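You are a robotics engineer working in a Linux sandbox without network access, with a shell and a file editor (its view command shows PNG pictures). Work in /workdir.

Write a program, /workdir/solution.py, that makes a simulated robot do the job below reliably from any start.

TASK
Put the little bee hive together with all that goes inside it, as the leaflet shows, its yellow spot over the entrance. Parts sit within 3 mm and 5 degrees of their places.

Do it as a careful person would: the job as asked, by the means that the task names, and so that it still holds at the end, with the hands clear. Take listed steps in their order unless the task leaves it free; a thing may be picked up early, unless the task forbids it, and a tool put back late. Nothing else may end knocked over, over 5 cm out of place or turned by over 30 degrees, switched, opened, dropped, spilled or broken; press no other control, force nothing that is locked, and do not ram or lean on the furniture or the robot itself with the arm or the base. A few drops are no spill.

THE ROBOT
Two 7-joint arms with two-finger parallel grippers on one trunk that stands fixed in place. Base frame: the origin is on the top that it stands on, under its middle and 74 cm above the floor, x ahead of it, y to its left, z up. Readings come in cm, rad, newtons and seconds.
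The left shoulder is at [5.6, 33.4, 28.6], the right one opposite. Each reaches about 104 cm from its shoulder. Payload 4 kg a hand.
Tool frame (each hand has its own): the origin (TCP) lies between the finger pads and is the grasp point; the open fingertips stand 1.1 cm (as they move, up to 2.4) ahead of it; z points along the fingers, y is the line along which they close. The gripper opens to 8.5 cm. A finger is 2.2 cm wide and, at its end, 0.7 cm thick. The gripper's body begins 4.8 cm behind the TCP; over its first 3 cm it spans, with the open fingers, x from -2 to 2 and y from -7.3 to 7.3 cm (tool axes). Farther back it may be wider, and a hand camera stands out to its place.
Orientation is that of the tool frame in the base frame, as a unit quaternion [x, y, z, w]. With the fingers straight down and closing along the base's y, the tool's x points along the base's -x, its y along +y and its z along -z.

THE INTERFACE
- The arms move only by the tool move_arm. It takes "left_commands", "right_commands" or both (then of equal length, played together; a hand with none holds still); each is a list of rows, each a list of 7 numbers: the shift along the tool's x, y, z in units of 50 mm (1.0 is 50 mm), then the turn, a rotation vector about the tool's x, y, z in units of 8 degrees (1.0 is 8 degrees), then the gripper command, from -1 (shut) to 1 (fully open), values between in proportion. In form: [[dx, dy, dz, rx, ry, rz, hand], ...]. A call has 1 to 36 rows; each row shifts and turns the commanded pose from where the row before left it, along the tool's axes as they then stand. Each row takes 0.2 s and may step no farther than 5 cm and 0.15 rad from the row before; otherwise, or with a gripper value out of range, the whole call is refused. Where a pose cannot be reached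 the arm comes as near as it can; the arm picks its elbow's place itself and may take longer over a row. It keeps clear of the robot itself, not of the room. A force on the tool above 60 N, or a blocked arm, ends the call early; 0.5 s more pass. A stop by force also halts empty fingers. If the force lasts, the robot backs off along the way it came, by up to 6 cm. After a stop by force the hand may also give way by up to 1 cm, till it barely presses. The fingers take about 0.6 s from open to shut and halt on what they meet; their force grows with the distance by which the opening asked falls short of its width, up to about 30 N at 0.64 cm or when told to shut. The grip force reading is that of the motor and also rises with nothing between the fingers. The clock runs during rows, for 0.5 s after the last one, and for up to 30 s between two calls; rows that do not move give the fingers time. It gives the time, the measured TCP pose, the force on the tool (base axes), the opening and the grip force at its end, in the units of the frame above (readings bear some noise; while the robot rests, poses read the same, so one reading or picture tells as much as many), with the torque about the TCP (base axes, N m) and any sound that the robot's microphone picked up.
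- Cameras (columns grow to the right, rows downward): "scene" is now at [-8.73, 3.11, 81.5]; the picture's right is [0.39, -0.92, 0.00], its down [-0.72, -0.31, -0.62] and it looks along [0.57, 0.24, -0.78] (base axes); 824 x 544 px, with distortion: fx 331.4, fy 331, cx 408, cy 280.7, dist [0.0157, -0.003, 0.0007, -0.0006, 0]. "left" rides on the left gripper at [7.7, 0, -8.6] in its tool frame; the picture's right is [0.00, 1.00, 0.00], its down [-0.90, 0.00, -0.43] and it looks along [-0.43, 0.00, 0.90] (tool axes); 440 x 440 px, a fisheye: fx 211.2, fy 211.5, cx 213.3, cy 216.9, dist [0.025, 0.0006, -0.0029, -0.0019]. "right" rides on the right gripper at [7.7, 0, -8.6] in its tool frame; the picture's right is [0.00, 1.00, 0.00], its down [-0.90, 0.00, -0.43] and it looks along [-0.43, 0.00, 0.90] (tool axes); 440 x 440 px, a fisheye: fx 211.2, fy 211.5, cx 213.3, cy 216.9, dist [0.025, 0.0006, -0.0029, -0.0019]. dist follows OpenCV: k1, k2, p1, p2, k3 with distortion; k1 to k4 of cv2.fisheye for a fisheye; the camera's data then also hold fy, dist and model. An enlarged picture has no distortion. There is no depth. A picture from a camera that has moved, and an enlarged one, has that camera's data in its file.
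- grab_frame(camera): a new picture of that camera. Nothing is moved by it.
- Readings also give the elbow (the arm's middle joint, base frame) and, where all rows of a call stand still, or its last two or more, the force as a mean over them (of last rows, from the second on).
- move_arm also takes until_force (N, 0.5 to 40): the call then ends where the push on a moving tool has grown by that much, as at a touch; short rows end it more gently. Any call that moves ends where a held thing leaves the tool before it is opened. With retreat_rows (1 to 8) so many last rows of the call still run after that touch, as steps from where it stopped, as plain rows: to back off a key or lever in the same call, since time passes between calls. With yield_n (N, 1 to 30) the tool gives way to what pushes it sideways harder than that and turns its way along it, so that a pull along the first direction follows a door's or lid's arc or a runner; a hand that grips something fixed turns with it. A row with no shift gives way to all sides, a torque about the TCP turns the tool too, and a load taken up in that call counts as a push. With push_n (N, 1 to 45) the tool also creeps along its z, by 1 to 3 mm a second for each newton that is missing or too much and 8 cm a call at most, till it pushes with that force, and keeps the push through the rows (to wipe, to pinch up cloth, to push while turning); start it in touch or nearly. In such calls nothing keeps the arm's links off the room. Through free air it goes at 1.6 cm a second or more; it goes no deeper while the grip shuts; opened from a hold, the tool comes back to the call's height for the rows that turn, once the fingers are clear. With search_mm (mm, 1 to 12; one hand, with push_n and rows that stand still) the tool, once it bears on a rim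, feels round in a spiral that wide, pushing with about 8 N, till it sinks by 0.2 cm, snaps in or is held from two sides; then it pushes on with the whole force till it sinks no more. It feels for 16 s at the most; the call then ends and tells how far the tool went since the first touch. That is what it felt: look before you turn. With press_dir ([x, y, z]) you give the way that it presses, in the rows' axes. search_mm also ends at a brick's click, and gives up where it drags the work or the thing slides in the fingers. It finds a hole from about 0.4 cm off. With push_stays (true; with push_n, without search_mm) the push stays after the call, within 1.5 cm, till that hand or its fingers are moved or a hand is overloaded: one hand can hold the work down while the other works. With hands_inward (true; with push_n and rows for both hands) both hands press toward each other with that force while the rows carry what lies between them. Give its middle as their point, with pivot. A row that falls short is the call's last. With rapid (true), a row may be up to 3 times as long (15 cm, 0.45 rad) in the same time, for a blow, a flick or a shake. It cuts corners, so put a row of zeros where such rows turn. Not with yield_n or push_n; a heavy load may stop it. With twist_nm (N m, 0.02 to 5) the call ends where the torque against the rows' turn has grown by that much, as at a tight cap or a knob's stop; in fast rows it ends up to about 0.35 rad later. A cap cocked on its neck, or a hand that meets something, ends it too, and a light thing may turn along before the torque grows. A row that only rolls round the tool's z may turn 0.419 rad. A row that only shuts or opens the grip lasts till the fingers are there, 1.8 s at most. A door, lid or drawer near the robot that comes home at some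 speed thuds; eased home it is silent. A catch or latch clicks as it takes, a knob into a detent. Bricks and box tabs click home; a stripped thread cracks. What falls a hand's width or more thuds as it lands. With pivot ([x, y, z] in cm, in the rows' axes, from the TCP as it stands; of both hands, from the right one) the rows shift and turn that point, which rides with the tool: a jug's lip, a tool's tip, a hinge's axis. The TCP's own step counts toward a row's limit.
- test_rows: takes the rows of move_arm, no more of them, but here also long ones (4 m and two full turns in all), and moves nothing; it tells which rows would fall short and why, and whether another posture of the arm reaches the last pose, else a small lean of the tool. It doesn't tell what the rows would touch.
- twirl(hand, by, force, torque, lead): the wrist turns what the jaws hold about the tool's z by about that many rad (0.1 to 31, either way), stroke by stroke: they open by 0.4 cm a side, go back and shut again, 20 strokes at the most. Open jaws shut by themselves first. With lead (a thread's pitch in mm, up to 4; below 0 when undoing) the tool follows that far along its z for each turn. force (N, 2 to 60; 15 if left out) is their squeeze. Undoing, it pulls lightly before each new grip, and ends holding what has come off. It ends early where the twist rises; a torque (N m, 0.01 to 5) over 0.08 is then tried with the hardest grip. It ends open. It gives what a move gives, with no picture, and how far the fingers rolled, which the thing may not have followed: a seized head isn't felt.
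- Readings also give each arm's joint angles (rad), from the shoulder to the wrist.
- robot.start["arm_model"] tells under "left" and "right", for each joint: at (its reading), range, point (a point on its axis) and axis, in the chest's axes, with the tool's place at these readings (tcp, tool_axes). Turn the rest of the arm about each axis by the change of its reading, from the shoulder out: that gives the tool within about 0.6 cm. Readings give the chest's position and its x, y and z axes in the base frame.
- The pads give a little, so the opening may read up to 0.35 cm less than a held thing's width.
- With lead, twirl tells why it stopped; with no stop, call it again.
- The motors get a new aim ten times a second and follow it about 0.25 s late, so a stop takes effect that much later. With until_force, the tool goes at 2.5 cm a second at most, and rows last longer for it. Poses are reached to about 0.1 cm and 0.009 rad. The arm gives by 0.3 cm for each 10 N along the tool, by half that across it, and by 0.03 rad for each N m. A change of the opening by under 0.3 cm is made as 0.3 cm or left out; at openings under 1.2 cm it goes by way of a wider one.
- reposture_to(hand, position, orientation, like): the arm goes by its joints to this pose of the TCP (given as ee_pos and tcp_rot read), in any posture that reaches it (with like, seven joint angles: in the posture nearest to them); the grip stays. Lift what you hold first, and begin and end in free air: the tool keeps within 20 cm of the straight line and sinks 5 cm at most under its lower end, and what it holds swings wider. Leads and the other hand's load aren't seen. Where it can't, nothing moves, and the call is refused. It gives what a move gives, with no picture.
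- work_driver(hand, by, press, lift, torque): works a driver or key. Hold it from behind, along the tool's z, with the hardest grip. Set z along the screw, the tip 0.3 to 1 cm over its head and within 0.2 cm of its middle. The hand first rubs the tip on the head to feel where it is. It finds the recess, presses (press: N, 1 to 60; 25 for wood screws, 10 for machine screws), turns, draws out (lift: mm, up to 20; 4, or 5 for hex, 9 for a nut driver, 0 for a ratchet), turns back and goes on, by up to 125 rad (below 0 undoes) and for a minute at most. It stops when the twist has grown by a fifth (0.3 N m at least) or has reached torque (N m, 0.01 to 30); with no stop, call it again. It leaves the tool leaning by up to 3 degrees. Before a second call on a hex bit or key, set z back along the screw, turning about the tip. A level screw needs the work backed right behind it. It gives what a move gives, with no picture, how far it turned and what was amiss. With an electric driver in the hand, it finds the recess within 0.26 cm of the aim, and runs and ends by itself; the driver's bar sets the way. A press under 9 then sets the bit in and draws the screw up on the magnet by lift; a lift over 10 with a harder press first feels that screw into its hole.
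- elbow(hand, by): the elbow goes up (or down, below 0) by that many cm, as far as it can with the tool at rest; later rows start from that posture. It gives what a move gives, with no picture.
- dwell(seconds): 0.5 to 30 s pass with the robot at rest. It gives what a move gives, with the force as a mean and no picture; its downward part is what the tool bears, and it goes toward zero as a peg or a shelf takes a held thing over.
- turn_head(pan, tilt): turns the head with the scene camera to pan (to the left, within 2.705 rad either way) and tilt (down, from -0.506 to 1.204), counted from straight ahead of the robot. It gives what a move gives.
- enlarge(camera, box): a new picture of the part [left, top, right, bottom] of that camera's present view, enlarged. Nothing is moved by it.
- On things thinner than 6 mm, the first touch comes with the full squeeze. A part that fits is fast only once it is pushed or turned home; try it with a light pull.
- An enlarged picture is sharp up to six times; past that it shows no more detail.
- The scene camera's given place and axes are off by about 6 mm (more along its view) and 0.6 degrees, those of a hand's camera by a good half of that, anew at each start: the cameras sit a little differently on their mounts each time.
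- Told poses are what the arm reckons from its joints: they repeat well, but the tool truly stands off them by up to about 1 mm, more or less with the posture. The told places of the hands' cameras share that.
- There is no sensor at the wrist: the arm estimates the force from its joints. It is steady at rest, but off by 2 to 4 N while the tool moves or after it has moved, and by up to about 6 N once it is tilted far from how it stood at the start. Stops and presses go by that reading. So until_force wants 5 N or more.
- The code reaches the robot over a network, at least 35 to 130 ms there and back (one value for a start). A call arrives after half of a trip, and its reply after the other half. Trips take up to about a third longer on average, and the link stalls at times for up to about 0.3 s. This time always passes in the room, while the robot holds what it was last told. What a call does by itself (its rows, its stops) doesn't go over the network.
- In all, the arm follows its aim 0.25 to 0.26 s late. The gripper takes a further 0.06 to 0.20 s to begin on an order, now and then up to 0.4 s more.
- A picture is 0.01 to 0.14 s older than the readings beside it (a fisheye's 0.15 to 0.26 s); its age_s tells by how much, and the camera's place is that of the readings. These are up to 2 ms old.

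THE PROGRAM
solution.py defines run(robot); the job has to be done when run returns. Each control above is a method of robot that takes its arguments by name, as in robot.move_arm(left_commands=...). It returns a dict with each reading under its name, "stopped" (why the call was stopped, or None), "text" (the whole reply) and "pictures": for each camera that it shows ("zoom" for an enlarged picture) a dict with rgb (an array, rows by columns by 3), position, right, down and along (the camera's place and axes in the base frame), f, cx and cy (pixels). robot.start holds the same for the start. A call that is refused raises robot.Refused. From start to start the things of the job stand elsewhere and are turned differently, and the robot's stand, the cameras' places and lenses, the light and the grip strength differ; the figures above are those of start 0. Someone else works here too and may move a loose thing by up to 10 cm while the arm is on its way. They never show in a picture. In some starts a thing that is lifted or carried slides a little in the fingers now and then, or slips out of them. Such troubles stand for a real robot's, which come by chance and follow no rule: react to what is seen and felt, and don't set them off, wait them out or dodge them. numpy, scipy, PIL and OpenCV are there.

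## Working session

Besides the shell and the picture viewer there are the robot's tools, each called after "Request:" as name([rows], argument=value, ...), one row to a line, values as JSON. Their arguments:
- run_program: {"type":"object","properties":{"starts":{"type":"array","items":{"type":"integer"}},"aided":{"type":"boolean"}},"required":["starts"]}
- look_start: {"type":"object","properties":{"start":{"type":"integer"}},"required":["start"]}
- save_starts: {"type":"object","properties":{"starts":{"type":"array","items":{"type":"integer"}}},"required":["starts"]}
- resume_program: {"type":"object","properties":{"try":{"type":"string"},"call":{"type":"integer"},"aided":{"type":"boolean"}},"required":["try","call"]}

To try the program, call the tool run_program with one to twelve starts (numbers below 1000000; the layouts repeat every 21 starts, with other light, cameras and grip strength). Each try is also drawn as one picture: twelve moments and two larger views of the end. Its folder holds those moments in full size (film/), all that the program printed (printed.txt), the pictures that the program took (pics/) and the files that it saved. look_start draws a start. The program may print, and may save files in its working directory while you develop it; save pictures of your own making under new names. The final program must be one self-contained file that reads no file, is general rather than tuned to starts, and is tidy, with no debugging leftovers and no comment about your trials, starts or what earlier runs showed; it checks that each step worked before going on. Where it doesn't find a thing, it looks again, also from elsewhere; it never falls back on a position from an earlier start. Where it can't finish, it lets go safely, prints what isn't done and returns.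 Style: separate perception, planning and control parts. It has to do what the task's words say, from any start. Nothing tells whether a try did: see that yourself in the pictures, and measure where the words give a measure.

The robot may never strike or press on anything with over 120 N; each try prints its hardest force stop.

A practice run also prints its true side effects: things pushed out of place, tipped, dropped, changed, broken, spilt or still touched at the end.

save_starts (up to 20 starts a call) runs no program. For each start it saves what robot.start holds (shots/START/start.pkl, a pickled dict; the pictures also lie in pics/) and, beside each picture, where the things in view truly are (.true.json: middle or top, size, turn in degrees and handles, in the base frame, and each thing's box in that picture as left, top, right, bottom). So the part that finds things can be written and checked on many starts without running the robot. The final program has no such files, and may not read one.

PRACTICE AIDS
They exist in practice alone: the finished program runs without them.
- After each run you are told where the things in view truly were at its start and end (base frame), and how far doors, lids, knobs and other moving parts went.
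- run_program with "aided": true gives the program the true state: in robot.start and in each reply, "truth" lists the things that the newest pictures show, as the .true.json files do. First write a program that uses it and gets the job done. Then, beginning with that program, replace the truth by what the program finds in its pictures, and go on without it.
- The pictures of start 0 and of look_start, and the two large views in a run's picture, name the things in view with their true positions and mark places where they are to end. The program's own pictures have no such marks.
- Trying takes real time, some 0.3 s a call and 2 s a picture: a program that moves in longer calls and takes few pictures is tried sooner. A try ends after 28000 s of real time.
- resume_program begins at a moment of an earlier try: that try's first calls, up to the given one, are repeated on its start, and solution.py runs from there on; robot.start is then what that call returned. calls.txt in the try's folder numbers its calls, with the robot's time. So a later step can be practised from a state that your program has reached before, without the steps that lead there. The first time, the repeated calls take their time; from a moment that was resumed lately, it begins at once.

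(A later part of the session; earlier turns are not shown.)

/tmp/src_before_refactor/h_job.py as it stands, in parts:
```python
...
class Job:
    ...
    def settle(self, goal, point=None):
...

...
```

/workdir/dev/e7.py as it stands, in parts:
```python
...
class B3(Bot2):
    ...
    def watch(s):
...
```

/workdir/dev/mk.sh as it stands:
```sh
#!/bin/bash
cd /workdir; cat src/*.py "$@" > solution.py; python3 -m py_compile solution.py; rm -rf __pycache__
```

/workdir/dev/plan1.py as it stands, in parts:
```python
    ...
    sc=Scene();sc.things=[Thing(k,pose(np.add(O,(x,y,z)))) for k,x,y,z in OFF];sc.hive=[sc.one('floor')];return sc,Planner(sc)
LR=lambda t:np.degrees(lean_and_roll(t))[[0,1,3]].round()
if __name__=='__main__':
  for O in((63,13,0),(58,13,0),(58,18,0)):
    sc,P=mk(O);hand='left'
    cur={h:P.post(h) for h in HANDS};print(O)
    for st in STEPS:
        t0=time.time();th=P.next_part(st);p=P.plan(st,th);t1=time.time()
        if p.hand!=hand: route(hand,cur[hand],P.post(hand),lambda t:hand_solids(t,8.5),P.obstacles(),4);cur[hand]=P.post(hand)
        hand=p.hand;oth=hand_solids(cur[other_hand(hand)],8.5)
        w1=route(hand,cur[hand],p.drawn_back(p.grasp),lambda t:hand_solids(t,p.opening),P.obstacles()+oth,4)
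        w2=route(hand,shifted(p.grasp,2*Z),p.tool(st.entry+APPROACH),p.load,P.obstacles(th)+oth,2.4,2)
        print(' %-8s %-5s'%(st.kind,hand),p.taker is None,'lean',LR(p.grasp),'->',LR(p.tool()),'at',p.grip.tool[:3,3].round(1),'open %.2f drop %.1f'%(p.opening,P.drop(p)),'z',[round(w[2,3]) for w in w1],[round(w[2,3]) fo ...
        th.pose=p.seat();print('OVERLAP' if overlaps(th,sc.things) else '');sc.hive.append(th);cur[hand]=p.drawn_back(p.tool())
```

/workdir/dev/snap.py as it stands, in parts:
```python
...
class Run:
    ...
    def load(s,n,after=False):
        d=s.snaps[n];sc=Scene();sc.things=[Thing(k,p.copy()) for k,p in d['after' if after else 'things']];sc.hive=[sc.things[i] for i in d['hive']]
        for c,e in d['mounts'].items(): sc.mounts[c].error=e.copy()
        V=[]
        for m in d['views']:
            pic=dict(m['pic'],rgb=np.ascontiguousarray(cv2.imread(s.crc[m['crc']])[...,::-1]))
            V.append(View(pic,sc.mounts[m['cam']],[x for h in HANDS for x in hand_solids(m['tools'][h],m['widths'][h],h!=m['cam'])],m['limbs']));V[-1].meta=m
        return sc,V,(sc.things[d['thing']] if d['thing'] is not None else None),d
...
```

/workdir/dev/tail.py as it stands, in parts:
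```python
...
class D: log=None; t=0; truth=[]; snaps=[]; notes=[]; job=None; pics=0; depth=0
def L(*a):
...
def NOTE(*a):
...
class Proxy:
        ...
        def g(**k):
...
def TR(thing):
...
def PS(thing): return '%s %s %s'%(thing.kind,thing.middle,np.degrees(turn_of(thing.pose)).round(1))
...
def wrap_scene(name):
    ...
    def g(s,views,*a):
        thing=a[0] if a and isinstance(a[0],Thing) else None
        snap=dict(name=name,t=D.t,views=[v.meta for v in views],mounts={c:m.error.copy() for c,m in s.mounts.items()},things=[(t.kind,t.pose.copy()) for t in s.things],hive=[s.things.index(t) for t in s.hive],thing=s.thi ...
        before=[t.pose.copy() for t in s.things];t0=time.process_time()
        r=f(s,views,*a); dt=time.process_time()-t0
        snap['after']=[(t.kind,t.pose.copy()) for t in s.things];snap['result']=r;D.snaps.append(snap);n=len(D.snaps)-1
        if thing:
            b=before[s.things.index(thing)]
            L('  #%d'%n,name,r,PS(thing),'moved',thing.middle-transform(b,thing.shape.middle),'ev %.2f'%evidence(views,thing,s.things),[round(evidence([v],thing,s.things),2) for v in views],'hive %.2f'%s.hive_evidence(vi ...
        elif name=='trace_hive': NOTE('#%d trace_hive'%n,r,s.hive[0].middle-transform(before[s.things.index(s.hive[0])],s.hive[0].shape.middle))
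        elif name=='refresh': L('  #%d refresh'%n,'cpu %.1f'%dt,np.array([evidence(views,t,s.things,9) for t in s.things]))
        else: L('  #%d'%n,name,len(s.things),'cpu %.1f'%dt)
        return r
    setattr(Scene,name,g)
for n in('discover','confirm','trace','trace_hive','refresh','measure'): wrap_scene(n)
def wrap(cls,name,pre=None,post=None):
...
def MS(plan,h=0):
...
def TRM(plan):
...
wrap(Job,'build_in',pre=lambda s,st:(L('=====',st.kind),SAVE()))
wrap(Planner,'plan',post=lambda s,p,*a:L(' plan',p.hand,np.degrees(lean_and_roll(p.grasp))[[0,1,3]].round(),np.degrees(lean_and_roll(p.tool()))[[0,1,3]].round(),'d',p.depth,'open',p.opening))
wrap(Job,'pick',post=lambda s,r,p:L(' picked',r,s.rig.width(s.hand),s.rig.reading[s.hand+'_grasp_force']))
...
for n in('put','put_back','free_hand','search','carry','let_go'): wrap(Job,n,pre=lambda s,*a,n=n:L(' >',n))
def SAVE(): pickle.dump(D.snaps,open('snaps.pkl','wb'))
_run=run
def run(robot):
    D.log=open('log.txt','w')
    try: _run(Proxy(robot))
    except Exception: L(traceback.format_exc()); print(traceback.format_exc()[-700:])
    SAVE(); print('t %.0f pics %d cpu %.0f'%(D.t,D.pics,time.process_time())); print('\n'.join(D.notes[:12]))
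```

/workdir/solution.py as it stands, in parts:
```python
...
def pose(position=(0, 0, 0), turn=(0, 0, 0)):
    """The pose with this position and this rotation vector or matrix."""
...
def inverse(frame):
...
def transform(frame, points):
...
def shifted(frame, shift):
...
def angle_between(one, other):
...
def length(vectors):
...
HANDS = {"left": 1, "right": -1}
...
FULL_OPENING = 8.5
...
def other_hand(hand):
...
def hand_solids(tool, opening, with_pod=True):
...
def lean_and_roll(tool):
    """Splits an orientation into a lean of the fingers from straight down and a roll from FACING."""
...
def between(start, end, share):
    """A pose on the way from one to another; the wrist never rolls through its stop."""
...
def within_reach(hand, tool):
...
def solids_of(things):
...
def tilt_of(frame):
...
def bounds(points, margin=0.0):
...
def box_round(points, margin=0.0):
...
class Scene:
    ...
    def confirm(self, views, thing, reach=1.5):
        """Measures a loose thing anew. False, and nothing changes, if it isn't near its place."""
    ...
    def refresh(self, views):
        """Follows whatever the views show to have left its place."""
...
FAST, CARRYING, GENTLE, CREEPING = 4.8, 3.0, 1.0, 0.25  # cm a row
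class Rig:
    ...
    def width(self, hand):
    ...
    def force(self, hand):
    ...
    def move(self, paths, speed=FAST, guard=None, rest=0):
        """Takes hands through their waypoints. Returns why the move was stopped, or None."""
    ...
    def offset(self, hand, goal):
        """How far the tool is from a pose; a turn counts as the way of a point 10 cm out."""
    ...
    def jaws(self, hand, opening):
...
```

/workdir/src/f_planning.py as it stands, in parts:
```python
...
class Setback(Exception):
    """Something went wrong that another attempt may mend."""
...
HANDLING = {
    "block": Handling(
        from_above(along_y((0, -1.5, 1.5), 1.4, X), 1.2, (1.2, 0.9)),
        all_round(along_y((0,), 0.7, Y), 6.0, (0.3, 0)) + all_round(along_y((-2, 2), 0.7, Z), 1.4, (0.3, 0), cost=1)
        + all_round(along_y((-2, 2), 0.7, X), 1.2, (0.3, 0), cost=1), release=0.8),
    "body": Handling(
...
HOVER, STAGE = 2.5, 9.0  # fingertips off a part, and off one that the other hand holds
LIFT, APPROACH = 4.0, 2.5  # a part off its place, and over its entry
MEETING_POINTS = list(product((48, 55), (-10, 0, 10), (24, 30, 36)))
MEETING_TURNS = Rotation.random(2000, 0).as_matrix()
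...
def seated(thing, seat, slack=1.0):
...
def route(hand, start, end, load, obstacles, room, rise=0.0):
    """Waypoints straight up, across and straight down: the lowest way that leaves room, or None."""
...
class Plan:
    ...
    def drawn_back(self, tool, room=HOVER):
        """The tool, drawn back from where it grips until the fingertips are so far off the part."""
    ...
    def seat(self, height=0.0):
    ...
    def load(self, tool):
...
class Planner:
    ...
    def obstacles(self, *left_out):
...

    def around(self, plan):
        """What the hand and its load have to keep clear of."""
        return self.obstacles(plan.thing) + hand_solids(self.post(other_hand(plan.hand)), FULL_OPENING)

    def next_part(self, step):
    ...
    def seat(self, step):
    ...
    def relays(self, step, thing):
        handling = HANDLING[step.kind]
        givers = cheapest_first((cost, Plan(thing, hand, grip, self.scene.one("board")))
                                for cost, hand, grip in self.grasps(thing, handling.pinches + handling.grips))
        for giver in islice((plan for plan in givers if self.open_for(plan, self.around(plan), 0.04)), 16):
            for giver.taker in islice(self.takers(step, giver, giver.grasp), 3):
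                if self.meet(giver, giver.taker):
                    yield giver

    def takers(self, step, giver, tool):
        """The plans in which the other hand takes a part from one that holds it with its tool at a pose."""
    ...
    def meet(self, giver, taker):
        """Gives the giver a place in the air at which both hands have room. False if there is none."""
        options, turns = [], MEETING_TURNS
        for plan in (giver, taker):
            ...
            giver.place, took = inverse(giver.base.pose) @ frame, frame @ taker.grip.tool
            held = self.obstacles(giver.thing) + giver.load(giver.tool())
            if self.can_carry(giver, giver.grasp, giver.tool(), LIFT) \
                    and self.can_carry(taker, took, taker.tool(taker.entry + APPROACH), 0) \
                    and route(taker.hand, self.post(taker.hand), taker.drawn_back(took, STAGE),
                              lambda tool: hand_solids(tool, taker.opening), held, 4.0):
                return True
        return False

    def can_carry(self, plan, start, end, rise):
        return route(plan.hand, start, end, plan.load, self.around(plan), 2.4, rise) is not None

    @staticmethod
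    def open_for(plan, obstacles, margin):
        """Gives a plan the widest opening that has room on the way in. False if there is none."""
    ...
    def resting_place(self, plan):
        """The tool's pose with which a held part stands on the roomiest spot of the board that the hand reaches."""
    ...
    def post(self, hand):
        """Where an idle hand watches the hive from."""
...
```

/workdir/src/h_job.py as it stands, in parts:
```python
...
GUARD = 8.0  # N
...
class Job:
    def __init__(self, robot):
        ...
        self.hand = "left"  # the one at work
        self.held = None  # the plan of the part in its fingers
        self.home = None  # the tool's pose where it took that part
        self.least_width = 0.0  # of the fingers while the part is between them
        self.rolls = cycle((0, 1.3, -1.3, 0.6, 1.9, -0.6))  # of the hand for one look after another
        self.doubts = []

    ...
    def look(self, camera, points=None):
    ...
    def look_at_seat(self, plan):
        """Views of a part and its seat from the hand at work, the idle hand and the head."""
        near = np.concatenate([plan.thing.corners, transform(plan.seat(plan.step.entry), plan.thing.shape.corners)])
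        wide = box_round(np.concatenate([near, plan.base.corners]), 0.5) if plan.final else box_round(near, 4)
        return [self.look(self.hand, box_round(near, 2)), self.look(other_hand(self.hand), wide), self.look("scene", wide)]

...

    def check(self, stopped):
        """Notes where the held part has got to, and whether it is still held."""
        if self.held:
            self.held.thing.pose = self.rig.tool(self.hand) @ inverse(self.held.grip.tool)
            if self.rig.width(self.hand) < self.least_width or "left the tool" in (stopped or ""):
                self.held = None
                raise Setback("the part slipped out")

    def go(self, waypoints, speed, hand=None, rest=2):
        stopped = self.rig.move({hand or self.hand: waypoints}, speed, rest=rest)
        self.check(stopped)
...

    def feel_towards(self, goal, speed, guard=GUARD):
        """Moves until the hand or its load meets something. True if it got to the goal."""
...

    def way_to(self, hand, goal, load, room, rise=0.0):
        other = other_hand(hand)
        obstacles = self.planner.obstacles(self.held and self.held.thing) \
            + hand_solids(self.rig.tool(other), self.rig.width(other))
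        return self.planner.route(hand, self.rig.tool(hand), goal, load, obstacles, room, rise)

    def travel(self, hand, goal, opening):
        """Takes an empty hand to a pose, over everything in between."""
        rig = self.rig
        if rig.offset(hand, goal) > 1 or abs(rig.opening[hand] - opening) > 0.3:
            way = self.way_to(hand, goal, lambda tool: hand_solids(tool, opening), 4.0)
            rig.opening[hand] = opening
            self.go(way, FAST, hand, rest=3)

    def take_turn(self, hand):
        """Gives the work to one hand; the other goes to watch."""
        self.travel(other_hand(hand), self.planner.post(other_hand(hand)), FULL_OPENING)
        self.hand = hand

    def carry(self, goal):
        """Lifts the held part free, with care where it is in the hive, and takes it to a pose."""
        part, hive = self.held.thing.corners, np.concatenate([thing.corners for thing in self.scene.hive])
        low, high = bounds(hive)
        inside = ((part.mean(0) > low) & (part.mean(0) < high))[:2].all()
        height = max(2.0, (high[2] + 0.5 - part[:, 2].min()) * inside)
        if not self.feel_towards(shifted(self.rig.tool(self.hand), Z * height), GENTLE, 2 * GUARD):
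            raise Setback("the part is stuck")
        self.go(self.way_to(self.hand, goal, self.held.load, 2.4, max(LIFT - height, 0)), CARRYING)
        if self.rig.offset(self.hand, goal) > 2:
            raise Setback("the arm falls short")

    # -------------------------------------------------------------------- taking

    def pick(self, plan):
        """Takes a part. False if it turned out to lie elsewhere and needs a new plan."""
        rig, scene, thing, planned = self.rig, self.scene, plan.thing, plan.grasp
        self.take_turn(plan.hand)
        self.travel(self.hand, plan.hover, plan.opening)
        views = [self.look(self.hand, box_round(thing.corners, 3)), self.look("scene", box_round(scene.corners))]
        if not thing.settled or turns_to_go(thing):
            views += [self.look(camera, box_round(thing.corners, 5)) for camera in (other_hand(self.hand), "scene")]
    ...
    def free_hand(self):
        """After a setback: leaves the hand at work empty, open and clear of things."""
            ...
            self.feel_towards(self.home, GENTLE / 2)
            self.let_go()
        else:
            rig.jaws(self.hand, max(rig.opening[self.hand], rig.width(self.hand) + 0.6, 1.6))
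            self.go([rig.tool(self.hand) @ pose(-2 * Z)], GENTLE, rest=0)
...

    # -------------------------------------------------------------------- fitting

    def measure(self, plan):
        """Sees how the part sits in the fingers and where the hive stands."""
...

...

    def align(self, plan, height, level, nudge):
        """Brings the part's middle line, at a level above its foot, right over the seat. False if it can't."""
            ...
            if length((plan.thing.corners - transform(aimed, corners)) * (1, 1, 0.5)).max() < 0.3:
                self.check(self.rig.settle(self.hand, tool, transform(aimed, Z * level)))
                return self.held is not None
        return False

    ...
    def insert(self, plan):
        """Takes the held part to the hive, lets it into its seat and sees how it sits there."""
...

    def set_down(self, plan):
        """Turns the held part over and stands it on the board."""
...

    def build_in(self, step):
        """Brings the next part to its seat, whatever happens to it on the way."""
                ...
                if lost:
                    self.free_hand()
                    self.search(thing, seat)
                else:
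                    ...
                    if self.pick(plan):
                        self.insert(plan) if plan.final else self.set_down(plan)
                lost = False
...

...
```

```bash
cd /workdir && python3 - <<'EOF'
s=open('src/f_planning.py').read()
s=s.replace('''            if self.open_for(plan, self.around(plan), 0.04) and self.drop(plan) is not None \\
                    and self.can_carry(plan, plan.grasp, plan.tool(plan.entry + APPROACH), LIFT):''','''            if self.drop(plan) is not None and self.can_take(plan) \\
                    and self.can_carry(plan, plan.grasp, plan.tool(plan.entry + APPROACH), LIFT):''')
s=s.replace('''islice((plan for plan in givers if self.open_for(plan, self.around(plan), 0.04)), 16)''','''islice(filter(self.can_take, givers), 16)''')
s=s.replace('''            held = self.obstacles(giver.thing) + giver.load(giver.tool())
''','')
s=s.replace('''                    and route(taker.hand, self.post(taker.hand), taker.drawn_back(took, STAGE),
                              lambda tool: hand_solids(tool, taker.opening), held, 4.0):
''','''                    and self.can_travel(taker, taker.drawn_back(took, STAGE), giver.load(giver.tool())):
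''')
s=s.replace('''    def can_carry(self, plan, start, end, rise):
        return route(plan.hand, start, end, plan.load, self.around(plan), 2.4, rise) is not None
''','''    def can_take(self, plan):
        return self.open_for(plan, self.around(plan), 0.04) \\
            and self.can_travel(plan, plan.drawn_back(plan.grasp), self.around(plan)[-2:] + solids_of([plan.thing]))

    def can_travel(self, plan, end, others):
        return route(plan.hand, self.post(plan.hand), end, lambda tool: hand_solids(tool, plan.opening),
                     self.obstacles(plan.thing) + others, EMPTY_ROOM) is not None

    def can_carry(self, plan, start, end, rise):
        return route(plan.hand, start, end, plan.load, self.around(plan), LOADED_ROOM, rise) is not None
''')
s=s.replace("self.around(plan)[-2:] + solids_of([plan.thing]))","self.watcher(plan) + solids_of([plan.thing]))")
s=s.replace('''    def around(self, plan):
        """What the hand and its load have to keep clear of."""
        return self.obstacles(plan.thing) + hand_solids(self.post(other_hand(plan.hand)), FULL_OPENING)
''','''    def watcher(self, plan):
        return hand_solids(self.post(other_hand(plan.hand)), FULL_OPENING)

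    def around(self, plan):
        """What the hand and its load have to keep clear of."""
        return self.obstacles(plan.thing) + self.watcher(plan)
''')
s=s.replace('''MEETING_POINTS =''','''EMPTY_ROOM, LOADED_ROOM = 4.0, 2.4  # round a hand on its way
MEETING_POINTS =''',1)
open('src/f_planning.py','w').write(s)

s=open('src/h_job.py').read()
s=s.replace('''        self.held = None  # the plan of the part in its fingers
        self.home = None  # the tool's pose where it took that part
''','''        self.held = None  # the plan of the part that is in a hand
        self.home = None  # the tool's pose where it took that part up
''')
s=s.replace('''        wide = box_round(np.concatenate([near, plan.base.corners]), 0.5) if plan.final else box_round(near, 4)
''','''        wide = box_round(np.concatenate([near, plan.base.corners]), 0.5)
''')
a=s.index("    def check(self, stopped):");b=s.index("    def go(self")
s=s[:a]+'''    def check(self, stopped):
        """Notes where the held part has got to, and whether it is still held."""
        plan = self.held
        if plan and plan.hand == self.hand:
            plan.thing.pose = self.rig.tool(plan.hand) @ inverse(plan.grip.tool)
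        if plan and (self.rig.width(plan.hand) < self.least_width or "left the tool" in (stopped or "")):
            self.held = None
            raise Setback("the part slipped out")

'''+s[b:]
a=s.index("    def way_to(self");b=s.index("    # -------------------------------------------------------------------- fitting")
s=s[:a]+'''    def way_to(self, hand, goal, load, room, rise=0.0):
        rig, other = self.rig, other_hand(hand)
        carried = self.held.thing if self.held and self.held.hand == hand else None
        way = route(hand, rig.tool(hand), goal, load,
                    self.planner.obstacles(carried) + hand_solids(rig.tool(other), rig.width(other)), room, rise)
        if way is None:
            raise Setback("there is no way for the hand")
        return way

    def travel(self, hand, goal, opening):
        """Takes an empty hand to a pose, over everything in between."""
        rig = self.rig
        if rig.offset(hand, goal) > 1 or abs(rig.opening[hand] - opening) > 0.3:
            way = self.way_to(hand, goal, lambda tool: hand_solids(tool, opening), EMPTY_ROOM)
            rig.opening[hand] = opening
            self.go(way, FAST, hand, rest=3)

    def take_turn(self, hand):
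        """Gives the work to one hand; the other goes to watch."""
        self.hand = hand
        self.travel(other_hand(hand), self.planner.post(other_hand(hand)), FULL_OPENING)

    def carry(self, goal):
        """Lifts the held part free, all the way with care where it is in the hive, and takes it to a pose."""
        part, hive = self.held.thing.corners, np.concatenate([thing.corners for thing in self.scene.hive])
        low, high = bounds(hive)
        inside = ((part.mean(0) > low) & (part.mean(0) < high))[:2].all()
        height = max(2.0, (high[2] + 0.5 - part[:, 2].min()) * inside)
        if not self.feel_towards(shifted(self.rig.tool(self.hand), Z * height), GENTLE, 2 * GUARD):
            raise Setback("the part is stuck")
        rise = max(LIFT - height, 0) if self.home is not None else 0
        self.go(self.way_to(self.hand, goal, self.held.load, LOADED_ROOM, rise), CARRYING)
        if self.rig.offset(self.hand, goal) > 2:
            raise Setback("the arm falls short")

    # -------------------------------------------------------------------- taking

    def pick(self, plan):
        """Takes a part up. False if it turned out to lie elsewhere and needs a new plan."""
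        scene, thing, planned = self.scene, plan.thing, plan.grasp
        self.take_turn(plan.hand)
        self.travel(self.hand, plan.drawn_back(planned), plan.opening)
        views = [self.look(self.hand, box_round(thing.corners, 3)), self.look("scene", box_round(scene.corners))]
        if not thing.settled or tilt_of(thing.pose) > 0.1:
            views += [self.look(camera, box_round(thing.corners, 5)) for camera in (other_hand(self.hand), "scene")]
        scene.refresh(views)
        if not scene.confirm(views, thing):
            raise Setback("the part is not where it was")
        if length(plan.grasp[:3, 3] - planned[:3, 3]) > 1 or angle_between(plan.grasp, planned) > 0.15:
            return False
        self.grasp(plan)
        self.home = self.rig.tool(self.hand)
        return True

    def grasp(self, plan):
        """Brings the fingers round a part from just off it, sees that it is between them, and shuts them."""
        rig, thing = self.rig, plan.thing
        self.go([plan.drawn_back(plan.grasp)], 1.5 * GENTLE, rest=0)
        if rig.offset(self.hand, plan.drawn_back(plan.grasp)) > 1:
            raise Setback("the arm falls short")
        self.feel_towards(plan.grasp, GENTLE / 2)
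        views = [self.look(self.hand, box_round(thing.corners, 2)), self.look("scene", box_round(thing.corners, 4))]
        if not self.scene.confirm(views, thing) or rig.offset(self.hand, plan.grasp) > 0.9:
            raise Setback("the part is not between the fingers")
        self.squeeze(plan.grip.width, HANDLING[thing.kind].soft)
        self.held, thing.settled = plan, False

    def squeeze(self, width, soft):
        """Shuts the fingers on a part; on a soft one by small steps, and only until it is held."""
        rig = self.rig
        for opening in np.arange(width + 0.27, width - 0.7, -0.31) if soft else (0,):
            rig.jaws(self.hand, opening)
            if rig.width(self.hand) < width and rig.reading[f"{self.hand}_grasp_force"] > 4.5:
                break
        if not max(width - 0.38, 0.12) < rig.width(self.hand) < width + 0.3:
            raise Setback("the fingers did not close on the part")
        self.least_width = 0.7 * opening + 0.3 * rig.width(self.hand)

    def hand_over(self, step, giver):
        """Holds a part out and takes it with the other hand. Returns that hand's plan."""
        rig, thing, planned = self.rig, giver.thing, giver.taker
        self.carry(giver.tool())
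        self.hand, tool = planned.hand, rig.tool(giver.hand)
        try:
            self.travel(self.hand, planned.drawn_back(planned.grasp, STAGE), planned.opening)
            self.measure(giver, [self.look(camera, box_round(thing.corners, 3)) for camera in (*HANDS, "scene")])
            taker = next((plan for plan in self.planner.takers(step, giver, tool) if within_reach(plan.hand, plan.grasp)
                          and angle_between(plan.grasp, rig.tool(self.hand)) < 0.45), None)
            if taker is None:
                raise Setback("the part cannot be taken over as it is held")
            rig.opening[self.hand] = taker.opening
            self.grasp(taker)
        except Setback:
            self.back_off(STAGE)
            self.take_turn(giver.hand)
            raise
        self.home = None
        self.let_go(giver, STAGE)
        self.take_turn(taker.hand)
        return taker

    def let_go(self, plan, room=HOVER):
        self.held = None if self.held is plan else self.held
        self.rig.jaws(plan.hand, plan.released)
        self.go([plan.drawn_back(self.rig.tool(plan.hand), room)], 1.5 * GENTLE, plan.hand)

    def back_off(self, distance):
        """Opens the empty hand and draws it back along its fingers."""
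        rig = self.rig
        rig.jaws(self.hand, max(rig.opening[self.hand], rig.width(self.hand) + 0.6, 1.6))
        rig.move({self.hand: [rig.tool(self.hand) @ pose(-distance * Z)]}, 1.5 * GENTLE)

    def put_down(self):
        """Sets the held part down where it was taken up, or else at a free spot."""
        goal = self.planner.resting_place(self.held) if self.home is None else self.home
        if self.rig.offset(self.hand, goal) > 2.5:
            self.carry(shifted(goal, Z * LIFT))
        self.feel_towards(shifted(goal, -0.1 * Z), GENTLE / 2)
        self.let_go(self.held)

'''+s[b:]
a=s.index("    def measure(self, plan):");b=s.index("    def align(self")
s=s[:a]+'''    def measure(self, plan, views=None):
        """Sees how the part sits in the fingers and where the hive stands."""
        tool, before = self.rig.tool(plan.hand), plan.thing.pose
        if not self.scene.measure(views or self.look_at_seat(plan), plan.thing, tool):
            plan.thing.pose = before
            raise Setback("the held part or the hive cannot be made out")
        plan.grip = replace(plan.grip, tool=inverse(plan.thing.pose) @ tool)

    def drop_of(self, plan):
        drop = self.planner.drop(plan)
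        if drop is None:
            raise Setback("the part sits badly in the fingers")
        return drop

'''+s[b:]
s=s.replace("        self.let_go()\n        plan.thing.pose = plan.seat()\n","        self.let_go(plan)\n        plan.thing.pose = plan.seat()\n")
a=s.index("    def set_down(self");b=s.index("    def build_in(self")
s=s[:a]+s[b:]
s=s.replace('''                    self.free_hand()
''','''                    self.put_down() if self.held else self.back_off(3)
''')
s=s.replace("self.insert(plan) if plan.final else self.set_down(plan)","self.insert(self.hand_over(step, plan) if plan.taker else plan)")
s=s.replace('''            self.let_go()
        for hand in HANDS if''','''            self.let_go(self.held)
        for hand in HANDS if''')
s=s.replace('''                self.check(self.rig.settle(self.hand, tool, transform(aimed, Z * level)))
                return self.held is not None
''','''                stopped = self.rig.settle(self.hand, tool, transform(aimed, Z * level))
                self.check(stopped)
                return not stopped
''')
open('src/h_job.py','w').write(s)

s=open('dev/tail.py').read()
s=s.replace("for n in('discover','confirm','trace','trace_hive','refresh','measure')","for n in('discover','confirm','recover','trace_hive','refresh','measure')")
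s=s.replace("things=[(t.kind,t.pose.copy()) for t in s.things],hive","settled=[t.settled for t in s.things],things=[(t.kind,t.pose.copy()) for t in s.things],hive")
a=s.index("wrap(Planner,'plan'");b=s.index("def SAVE()")
s=s[:a]+'''LR=lambda t:np.degrees(lean_and_roll(t))[[0,1,3]].round()
wrap(Planner,'plan',post=lambda s,p,*a:L(' plan',p.hand,LR(p.grasp),LR(p.tool()),'w',p.grip.width,'open',p.opening,*(('TAKER',p.tool()[:3,3],LR(p.seat()@p.taker.grip.tool),LR(p.taker.tool())) if p.taker else ())))
wrap(Job,'grasp',post=lambda s,r,p:L(' grasped',s.rig.width(s.hand),s.rig.reading[s.hand+'_grasp_force'],'F',s.rig.force(s.hand)))
wrap(Job,'feel_towards',post=lambda s,r,g,*a:L('   feel',r,s.rig.tool(s.hand)[:3,3]-g[:3,3],'F',s.rig.force(s.hand)))
wrap(Rig,'settle',post=lambda s,r,h,g,*a:L('   settle',s.tool(h)[:3,3]-g[:3,3],'%.3f'%angle_between(s.tool(h),g)))
def offs(s,r,w,sp,hand=None,**k):
    h=hand or s.hand;o=s.rig.offset(h,w[-1])
    if o>.6: NOTE('SHORT go',h,s.rig.tool(h)[:3,3]-w[-1][:3,3],'%.2f'%o)
wrap(Job,'go',post=offs)
wrap(Job,'measure',post=lambda s,r,p,*a:None if a else L('   held miss',MS(p),'true',TRM(p)))
wrap(Job,'align',post=lambda s,r,p,h,*a:L(' align',r))
wrap(Job,'lower',post=lambda s,r,p,*a:L(' lower',r) if r else NOTE('lower failed',p.thing.kind,MS(p)))
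wrap(Job,'insert',post=lambda s,r,p:L(' inspect',MS(p),'true',TRM(p)) if seated(p.thing,p.seat()) else NOTE('unseated',p.thing.kind,MS(p)))
wrap(Job,'hand_over',post=lambda s,r,*a:NOTE('handed over',r.thing.kind))
wrap(Job,'search',post=lambda s,r,t,*a:NOTE('found',PS(t),TR(t)[-22:]))
for n in('put_down','back_off','search','carry','let_go','hand_over','pick'): wrap(Job,n,pre=lambda s,*a,n=n:L(' >',n))
'''+s[b:]
s=s.replace("print('\\n'.join(D.notes[:12]))","print('\\n'.join(D.notes[:14]))")
open('dev/tail.py','w').write(s)
s=open('dev/snap.py').read()
s=s.replace("sc.hive=[sc.things[i] for i in d['hive']]","sc.hive=[sc.things[i] for i in d['hive']]\n        for t,v in zip(sc.things,d.get('settled',())): t.settled=v")
open('dev/snap.py','w').write(s)
EOF
dev/mk.sh dev/tail.py && python3 -m pyflakes solution.py 2>/dev/null | head; sed -n '/def search/,$p' src/h_job.py | sed -n '150,290p'
```

```text
            self.take_turn(giver.hand)
            raise
        self.home = None
        self.let_go(giver, STAGE)
        self.take_turn(taker.hand)
        return taker

    def let_go(self, plan, room=HOVER):
        self.held = None if self.held is plan else self.held
        self.rig.jaws(plan.hand, plan.released)
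        self.go([plan.drawn_back(self.rig.tool(plan.hand), room)], 1.5 * GENTLE, plan.hand)

    def back_off(self, distance):
        """Opens the empty hand and draws it back along its fingers."""
        rig = self.rig
        rig.jaws(self.hand, max(rig.opening[self.hand], rig.width(self.hand) + 0.6, 1.6))
        rig.move({self.hand: [rig.tool(self.hand) @ pose(-distance * Z)]}, 1.5 * GENTLE)

    def put_down(self):
        """Sets the held part down where it was taken up, or else at a free spot."""
        goal = self.planner.resting_place(self.held) if self.home is None else self.home
        if self.rig.offset(self.hand, goal) > 2.5:
            self.carry(shifted(goal, Z * LIFT))
        self.feel_towards(shifted(goal, -0.1 * Z), GENTLE / 2)
        self.let_go(self.held)

    # -------------------------------------------------------------------- fitting

    def measure(self, plan, views=None):
        """Sees how the part sits in the fingers and where the hive stands."""
        tool, before = self.rig.tool(plan.hand), plan.thing.pose
        if not self.scene.measure(views or self.look_at_seat(plan), plan.thing, tool):
            plan.thing.pose = before
            raise Setback("the held part or the hive cannot be made out")
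        plan.grip = replace(plan.grip, tool=inverse(plan.thing.pose) @ tool)

    def drop_of(self, plan):
        drop = self.planner.drop(plan)
        if drop is None:
            raise Setback("the part sits badly in the fingers")
        return drop

    def align(self, plan, height, level, nudge):
        """Brings the part's middle line, at a level above its foot, right over the seat. False if it can't."""
        goal = lambda: shifted(plan.tool(height()), (*nudge, 0))
        for _ in range(4):
            if not self.feel_towards(goal(), GENTLE / 2):
                return False
            self.measure(plan)
            tool, corners = goal(), plan.thing.shape.corners
            aimed = tool @ inverse(plan.grip.tool)
            if length((plan.thing.corners - transform(aimed, corners)) * (1, 1, 0.5)).max() < 0.3:
                stopped = self.rig.settle(self.hand, tool, transform(aimed, Z * level))
                self.check(stopped)
                return not stopped
        return False

    def touch_down(self, goal, press=0.0):
        """Sets the part down on its place, pushes it home if it needs that, and eases off."""
        before = self.rig.force(self.hand)
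        self.feel_towards(shifted(goal, -Z * (0.1 + 0.04 * press)), CREEPING, max(press, GUARD))
        push = (self.rig.force(self.hand) - before)[2]
        if push > 5:
            self.rise(0.03 * (push - 2), CREEPING)

    def lower(self, plan, nudge):
        """Lets the part down from the gate. True if it may be let go where it then is."""
        goal, drop = lambda height: shifted(plan.tool(height), (*nudge, 0)), self.drop_of(plan)
        legs = [(plan.entry - 0.5, CREEPING), (drop + 0.8, GENTLE / 2)] if plan.entry > drop + 3 else []
        if all(self.feel_towards(goal(height), speed) for height, speed in legs):
            if drop == 0:
                self.touch_down(goal(0), plan.press)
            elif self.align(plan, lambda: self.drop_of(plan), plan.thing.shape.high[2], nudge):
                return True
        self.measure(plan)
        return seated(plan.thing, plan.seat())

    def insert(self, plan):
        """Takes the held part to the hive, lets it into its seat and sees how it sits there."""
        self.carry(plan.tool(plan.entry + APPROACH))
        self.measure(plan)
        for nudge in NUDGES:
            if self.align(plan, lambda: plan.entry + GATE, 0, nudge) and self.lower(plan, nudge):
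                break
            self.rise(max(plan.seat(plan.entry + GATE + 0.5)[2, 3] - plan.thing.pose[2, 3], 0.5))
        else:
            raise Setback("the part does not go in")
        self.let_go(plan)
        plan.thing.pose = plan.seat()
        if not self.scene.measure(self.look_at_seat(plan), plan.thing):
            raise Setback("the part is not at its seat")

    def build_in(self, step):
        """Brings the next part to its seat, whatever happens to it on the way."""
        thing, seat, lost = self.planner.next_part(step), lambda: self.planner.seat(step), False
        for _ in range(ATTEMPTS):
            try:
                if lost:
                    self.put_down() if self.held else self.back_off(3)
                    self.search(thing, seat)
                else:
                    plan = self.planner.plan(step, thing)
                    if self.pick(plan):
                        self.insert(self.hand_over(step, plan) if plan.taker else plan)
                lost = False
            except Setback:
                lost = True
            if not lost and seated(thing, seat()):
                break
        else:
            if self.held or not seated(thing, seat(), slack=2):
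                raise Impasse(f"the {step.kind} could not be brought to its seat")
            self.doubts.append(step.kind)
        self.scene.take_in(thing, seat())

    def stand_back(self):
        """Leaves both hands empty and clear of the hive."""
        if self.held:
            self.feel_towards(shifted(self.rig.tool(self.hand), -Z * self.held.thing.corners[:, 2].min()), GENTLE)
            self.let_go(self.held)
        for hand in HANDS if self.scene.hive else ():
            self.travel(hand, self.planner.post(hand), FULL_OPENING)


def run(robot):
    job, left = Job(robot), list(STEPS)
    try:
        job.clear_view()
        job.survey()
        while left:
            job.build_in(left[0])
            left.pop(0)
    except (Impasse, robot.Refused) as reason:
        print(f"Stopped: {reason}. Not in place: {', '.join(step.kind for step in left)}.")
    try:
        job.stand_back()
    except (Setback, robot.Refused) as reason:
        print(f"The hands could not go back to their posts: {reason}.")
    if job.doubts:
        print(f"Not quite in place: {', '.join(job.doubts)}.")
    elif not left:
```

```bash
cd /workdir && ls && wc -l src/* dev/* && cat dev/mk.sh
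```

```text
dev
pics
runs
shots
solution.py
src
start0
   245 src/a_geometry.py
   118 src/b_kit.py
    78 src/c_robot.py
    60 src/d_view.py
   608 src/e_percept.py
   381 src/f_planning.py
   117 src/g_control.py
   360 src/h_job.py
    16 dev/col1.py
    19 dev/e1.py
    39 dev/e2.py
    45 dev/e3.py
    40 dev/e4.py
    71 dev/e5.py
    12 dev/e6.py
    96 dev/e7.py
    44 dev/e8.py
    78 dev/fit1.py
    12 dev/fit2.py
    10 dev/fit3.py
   179 dev/geo.py
    24 dev/kin0.py
    40 dev/lib0.py
    42 dev/lib1.py
     2 dev/mk.sh
    12 dev/mont.py
     8 dev/o1.py
    12 dev/o2.py
    44 dev/p1.py
    33 dev/p2.py
    22 dev/p3.py
    19 dev/plan1.py
    29 dev/plan2.py
    28 dev/plan3.py
    70 dev/pmodel.py
    39 dev/snap.py
     8 dev/state.pkl
     5 dev/state_old.pkl
    94 dev/tail.py
  3159 total
#!/bin/bash
cd /workdir; cat src/*.py "$@" > solution.py; python3 -m py_compile solution.py; rm -rf __pycache__
```

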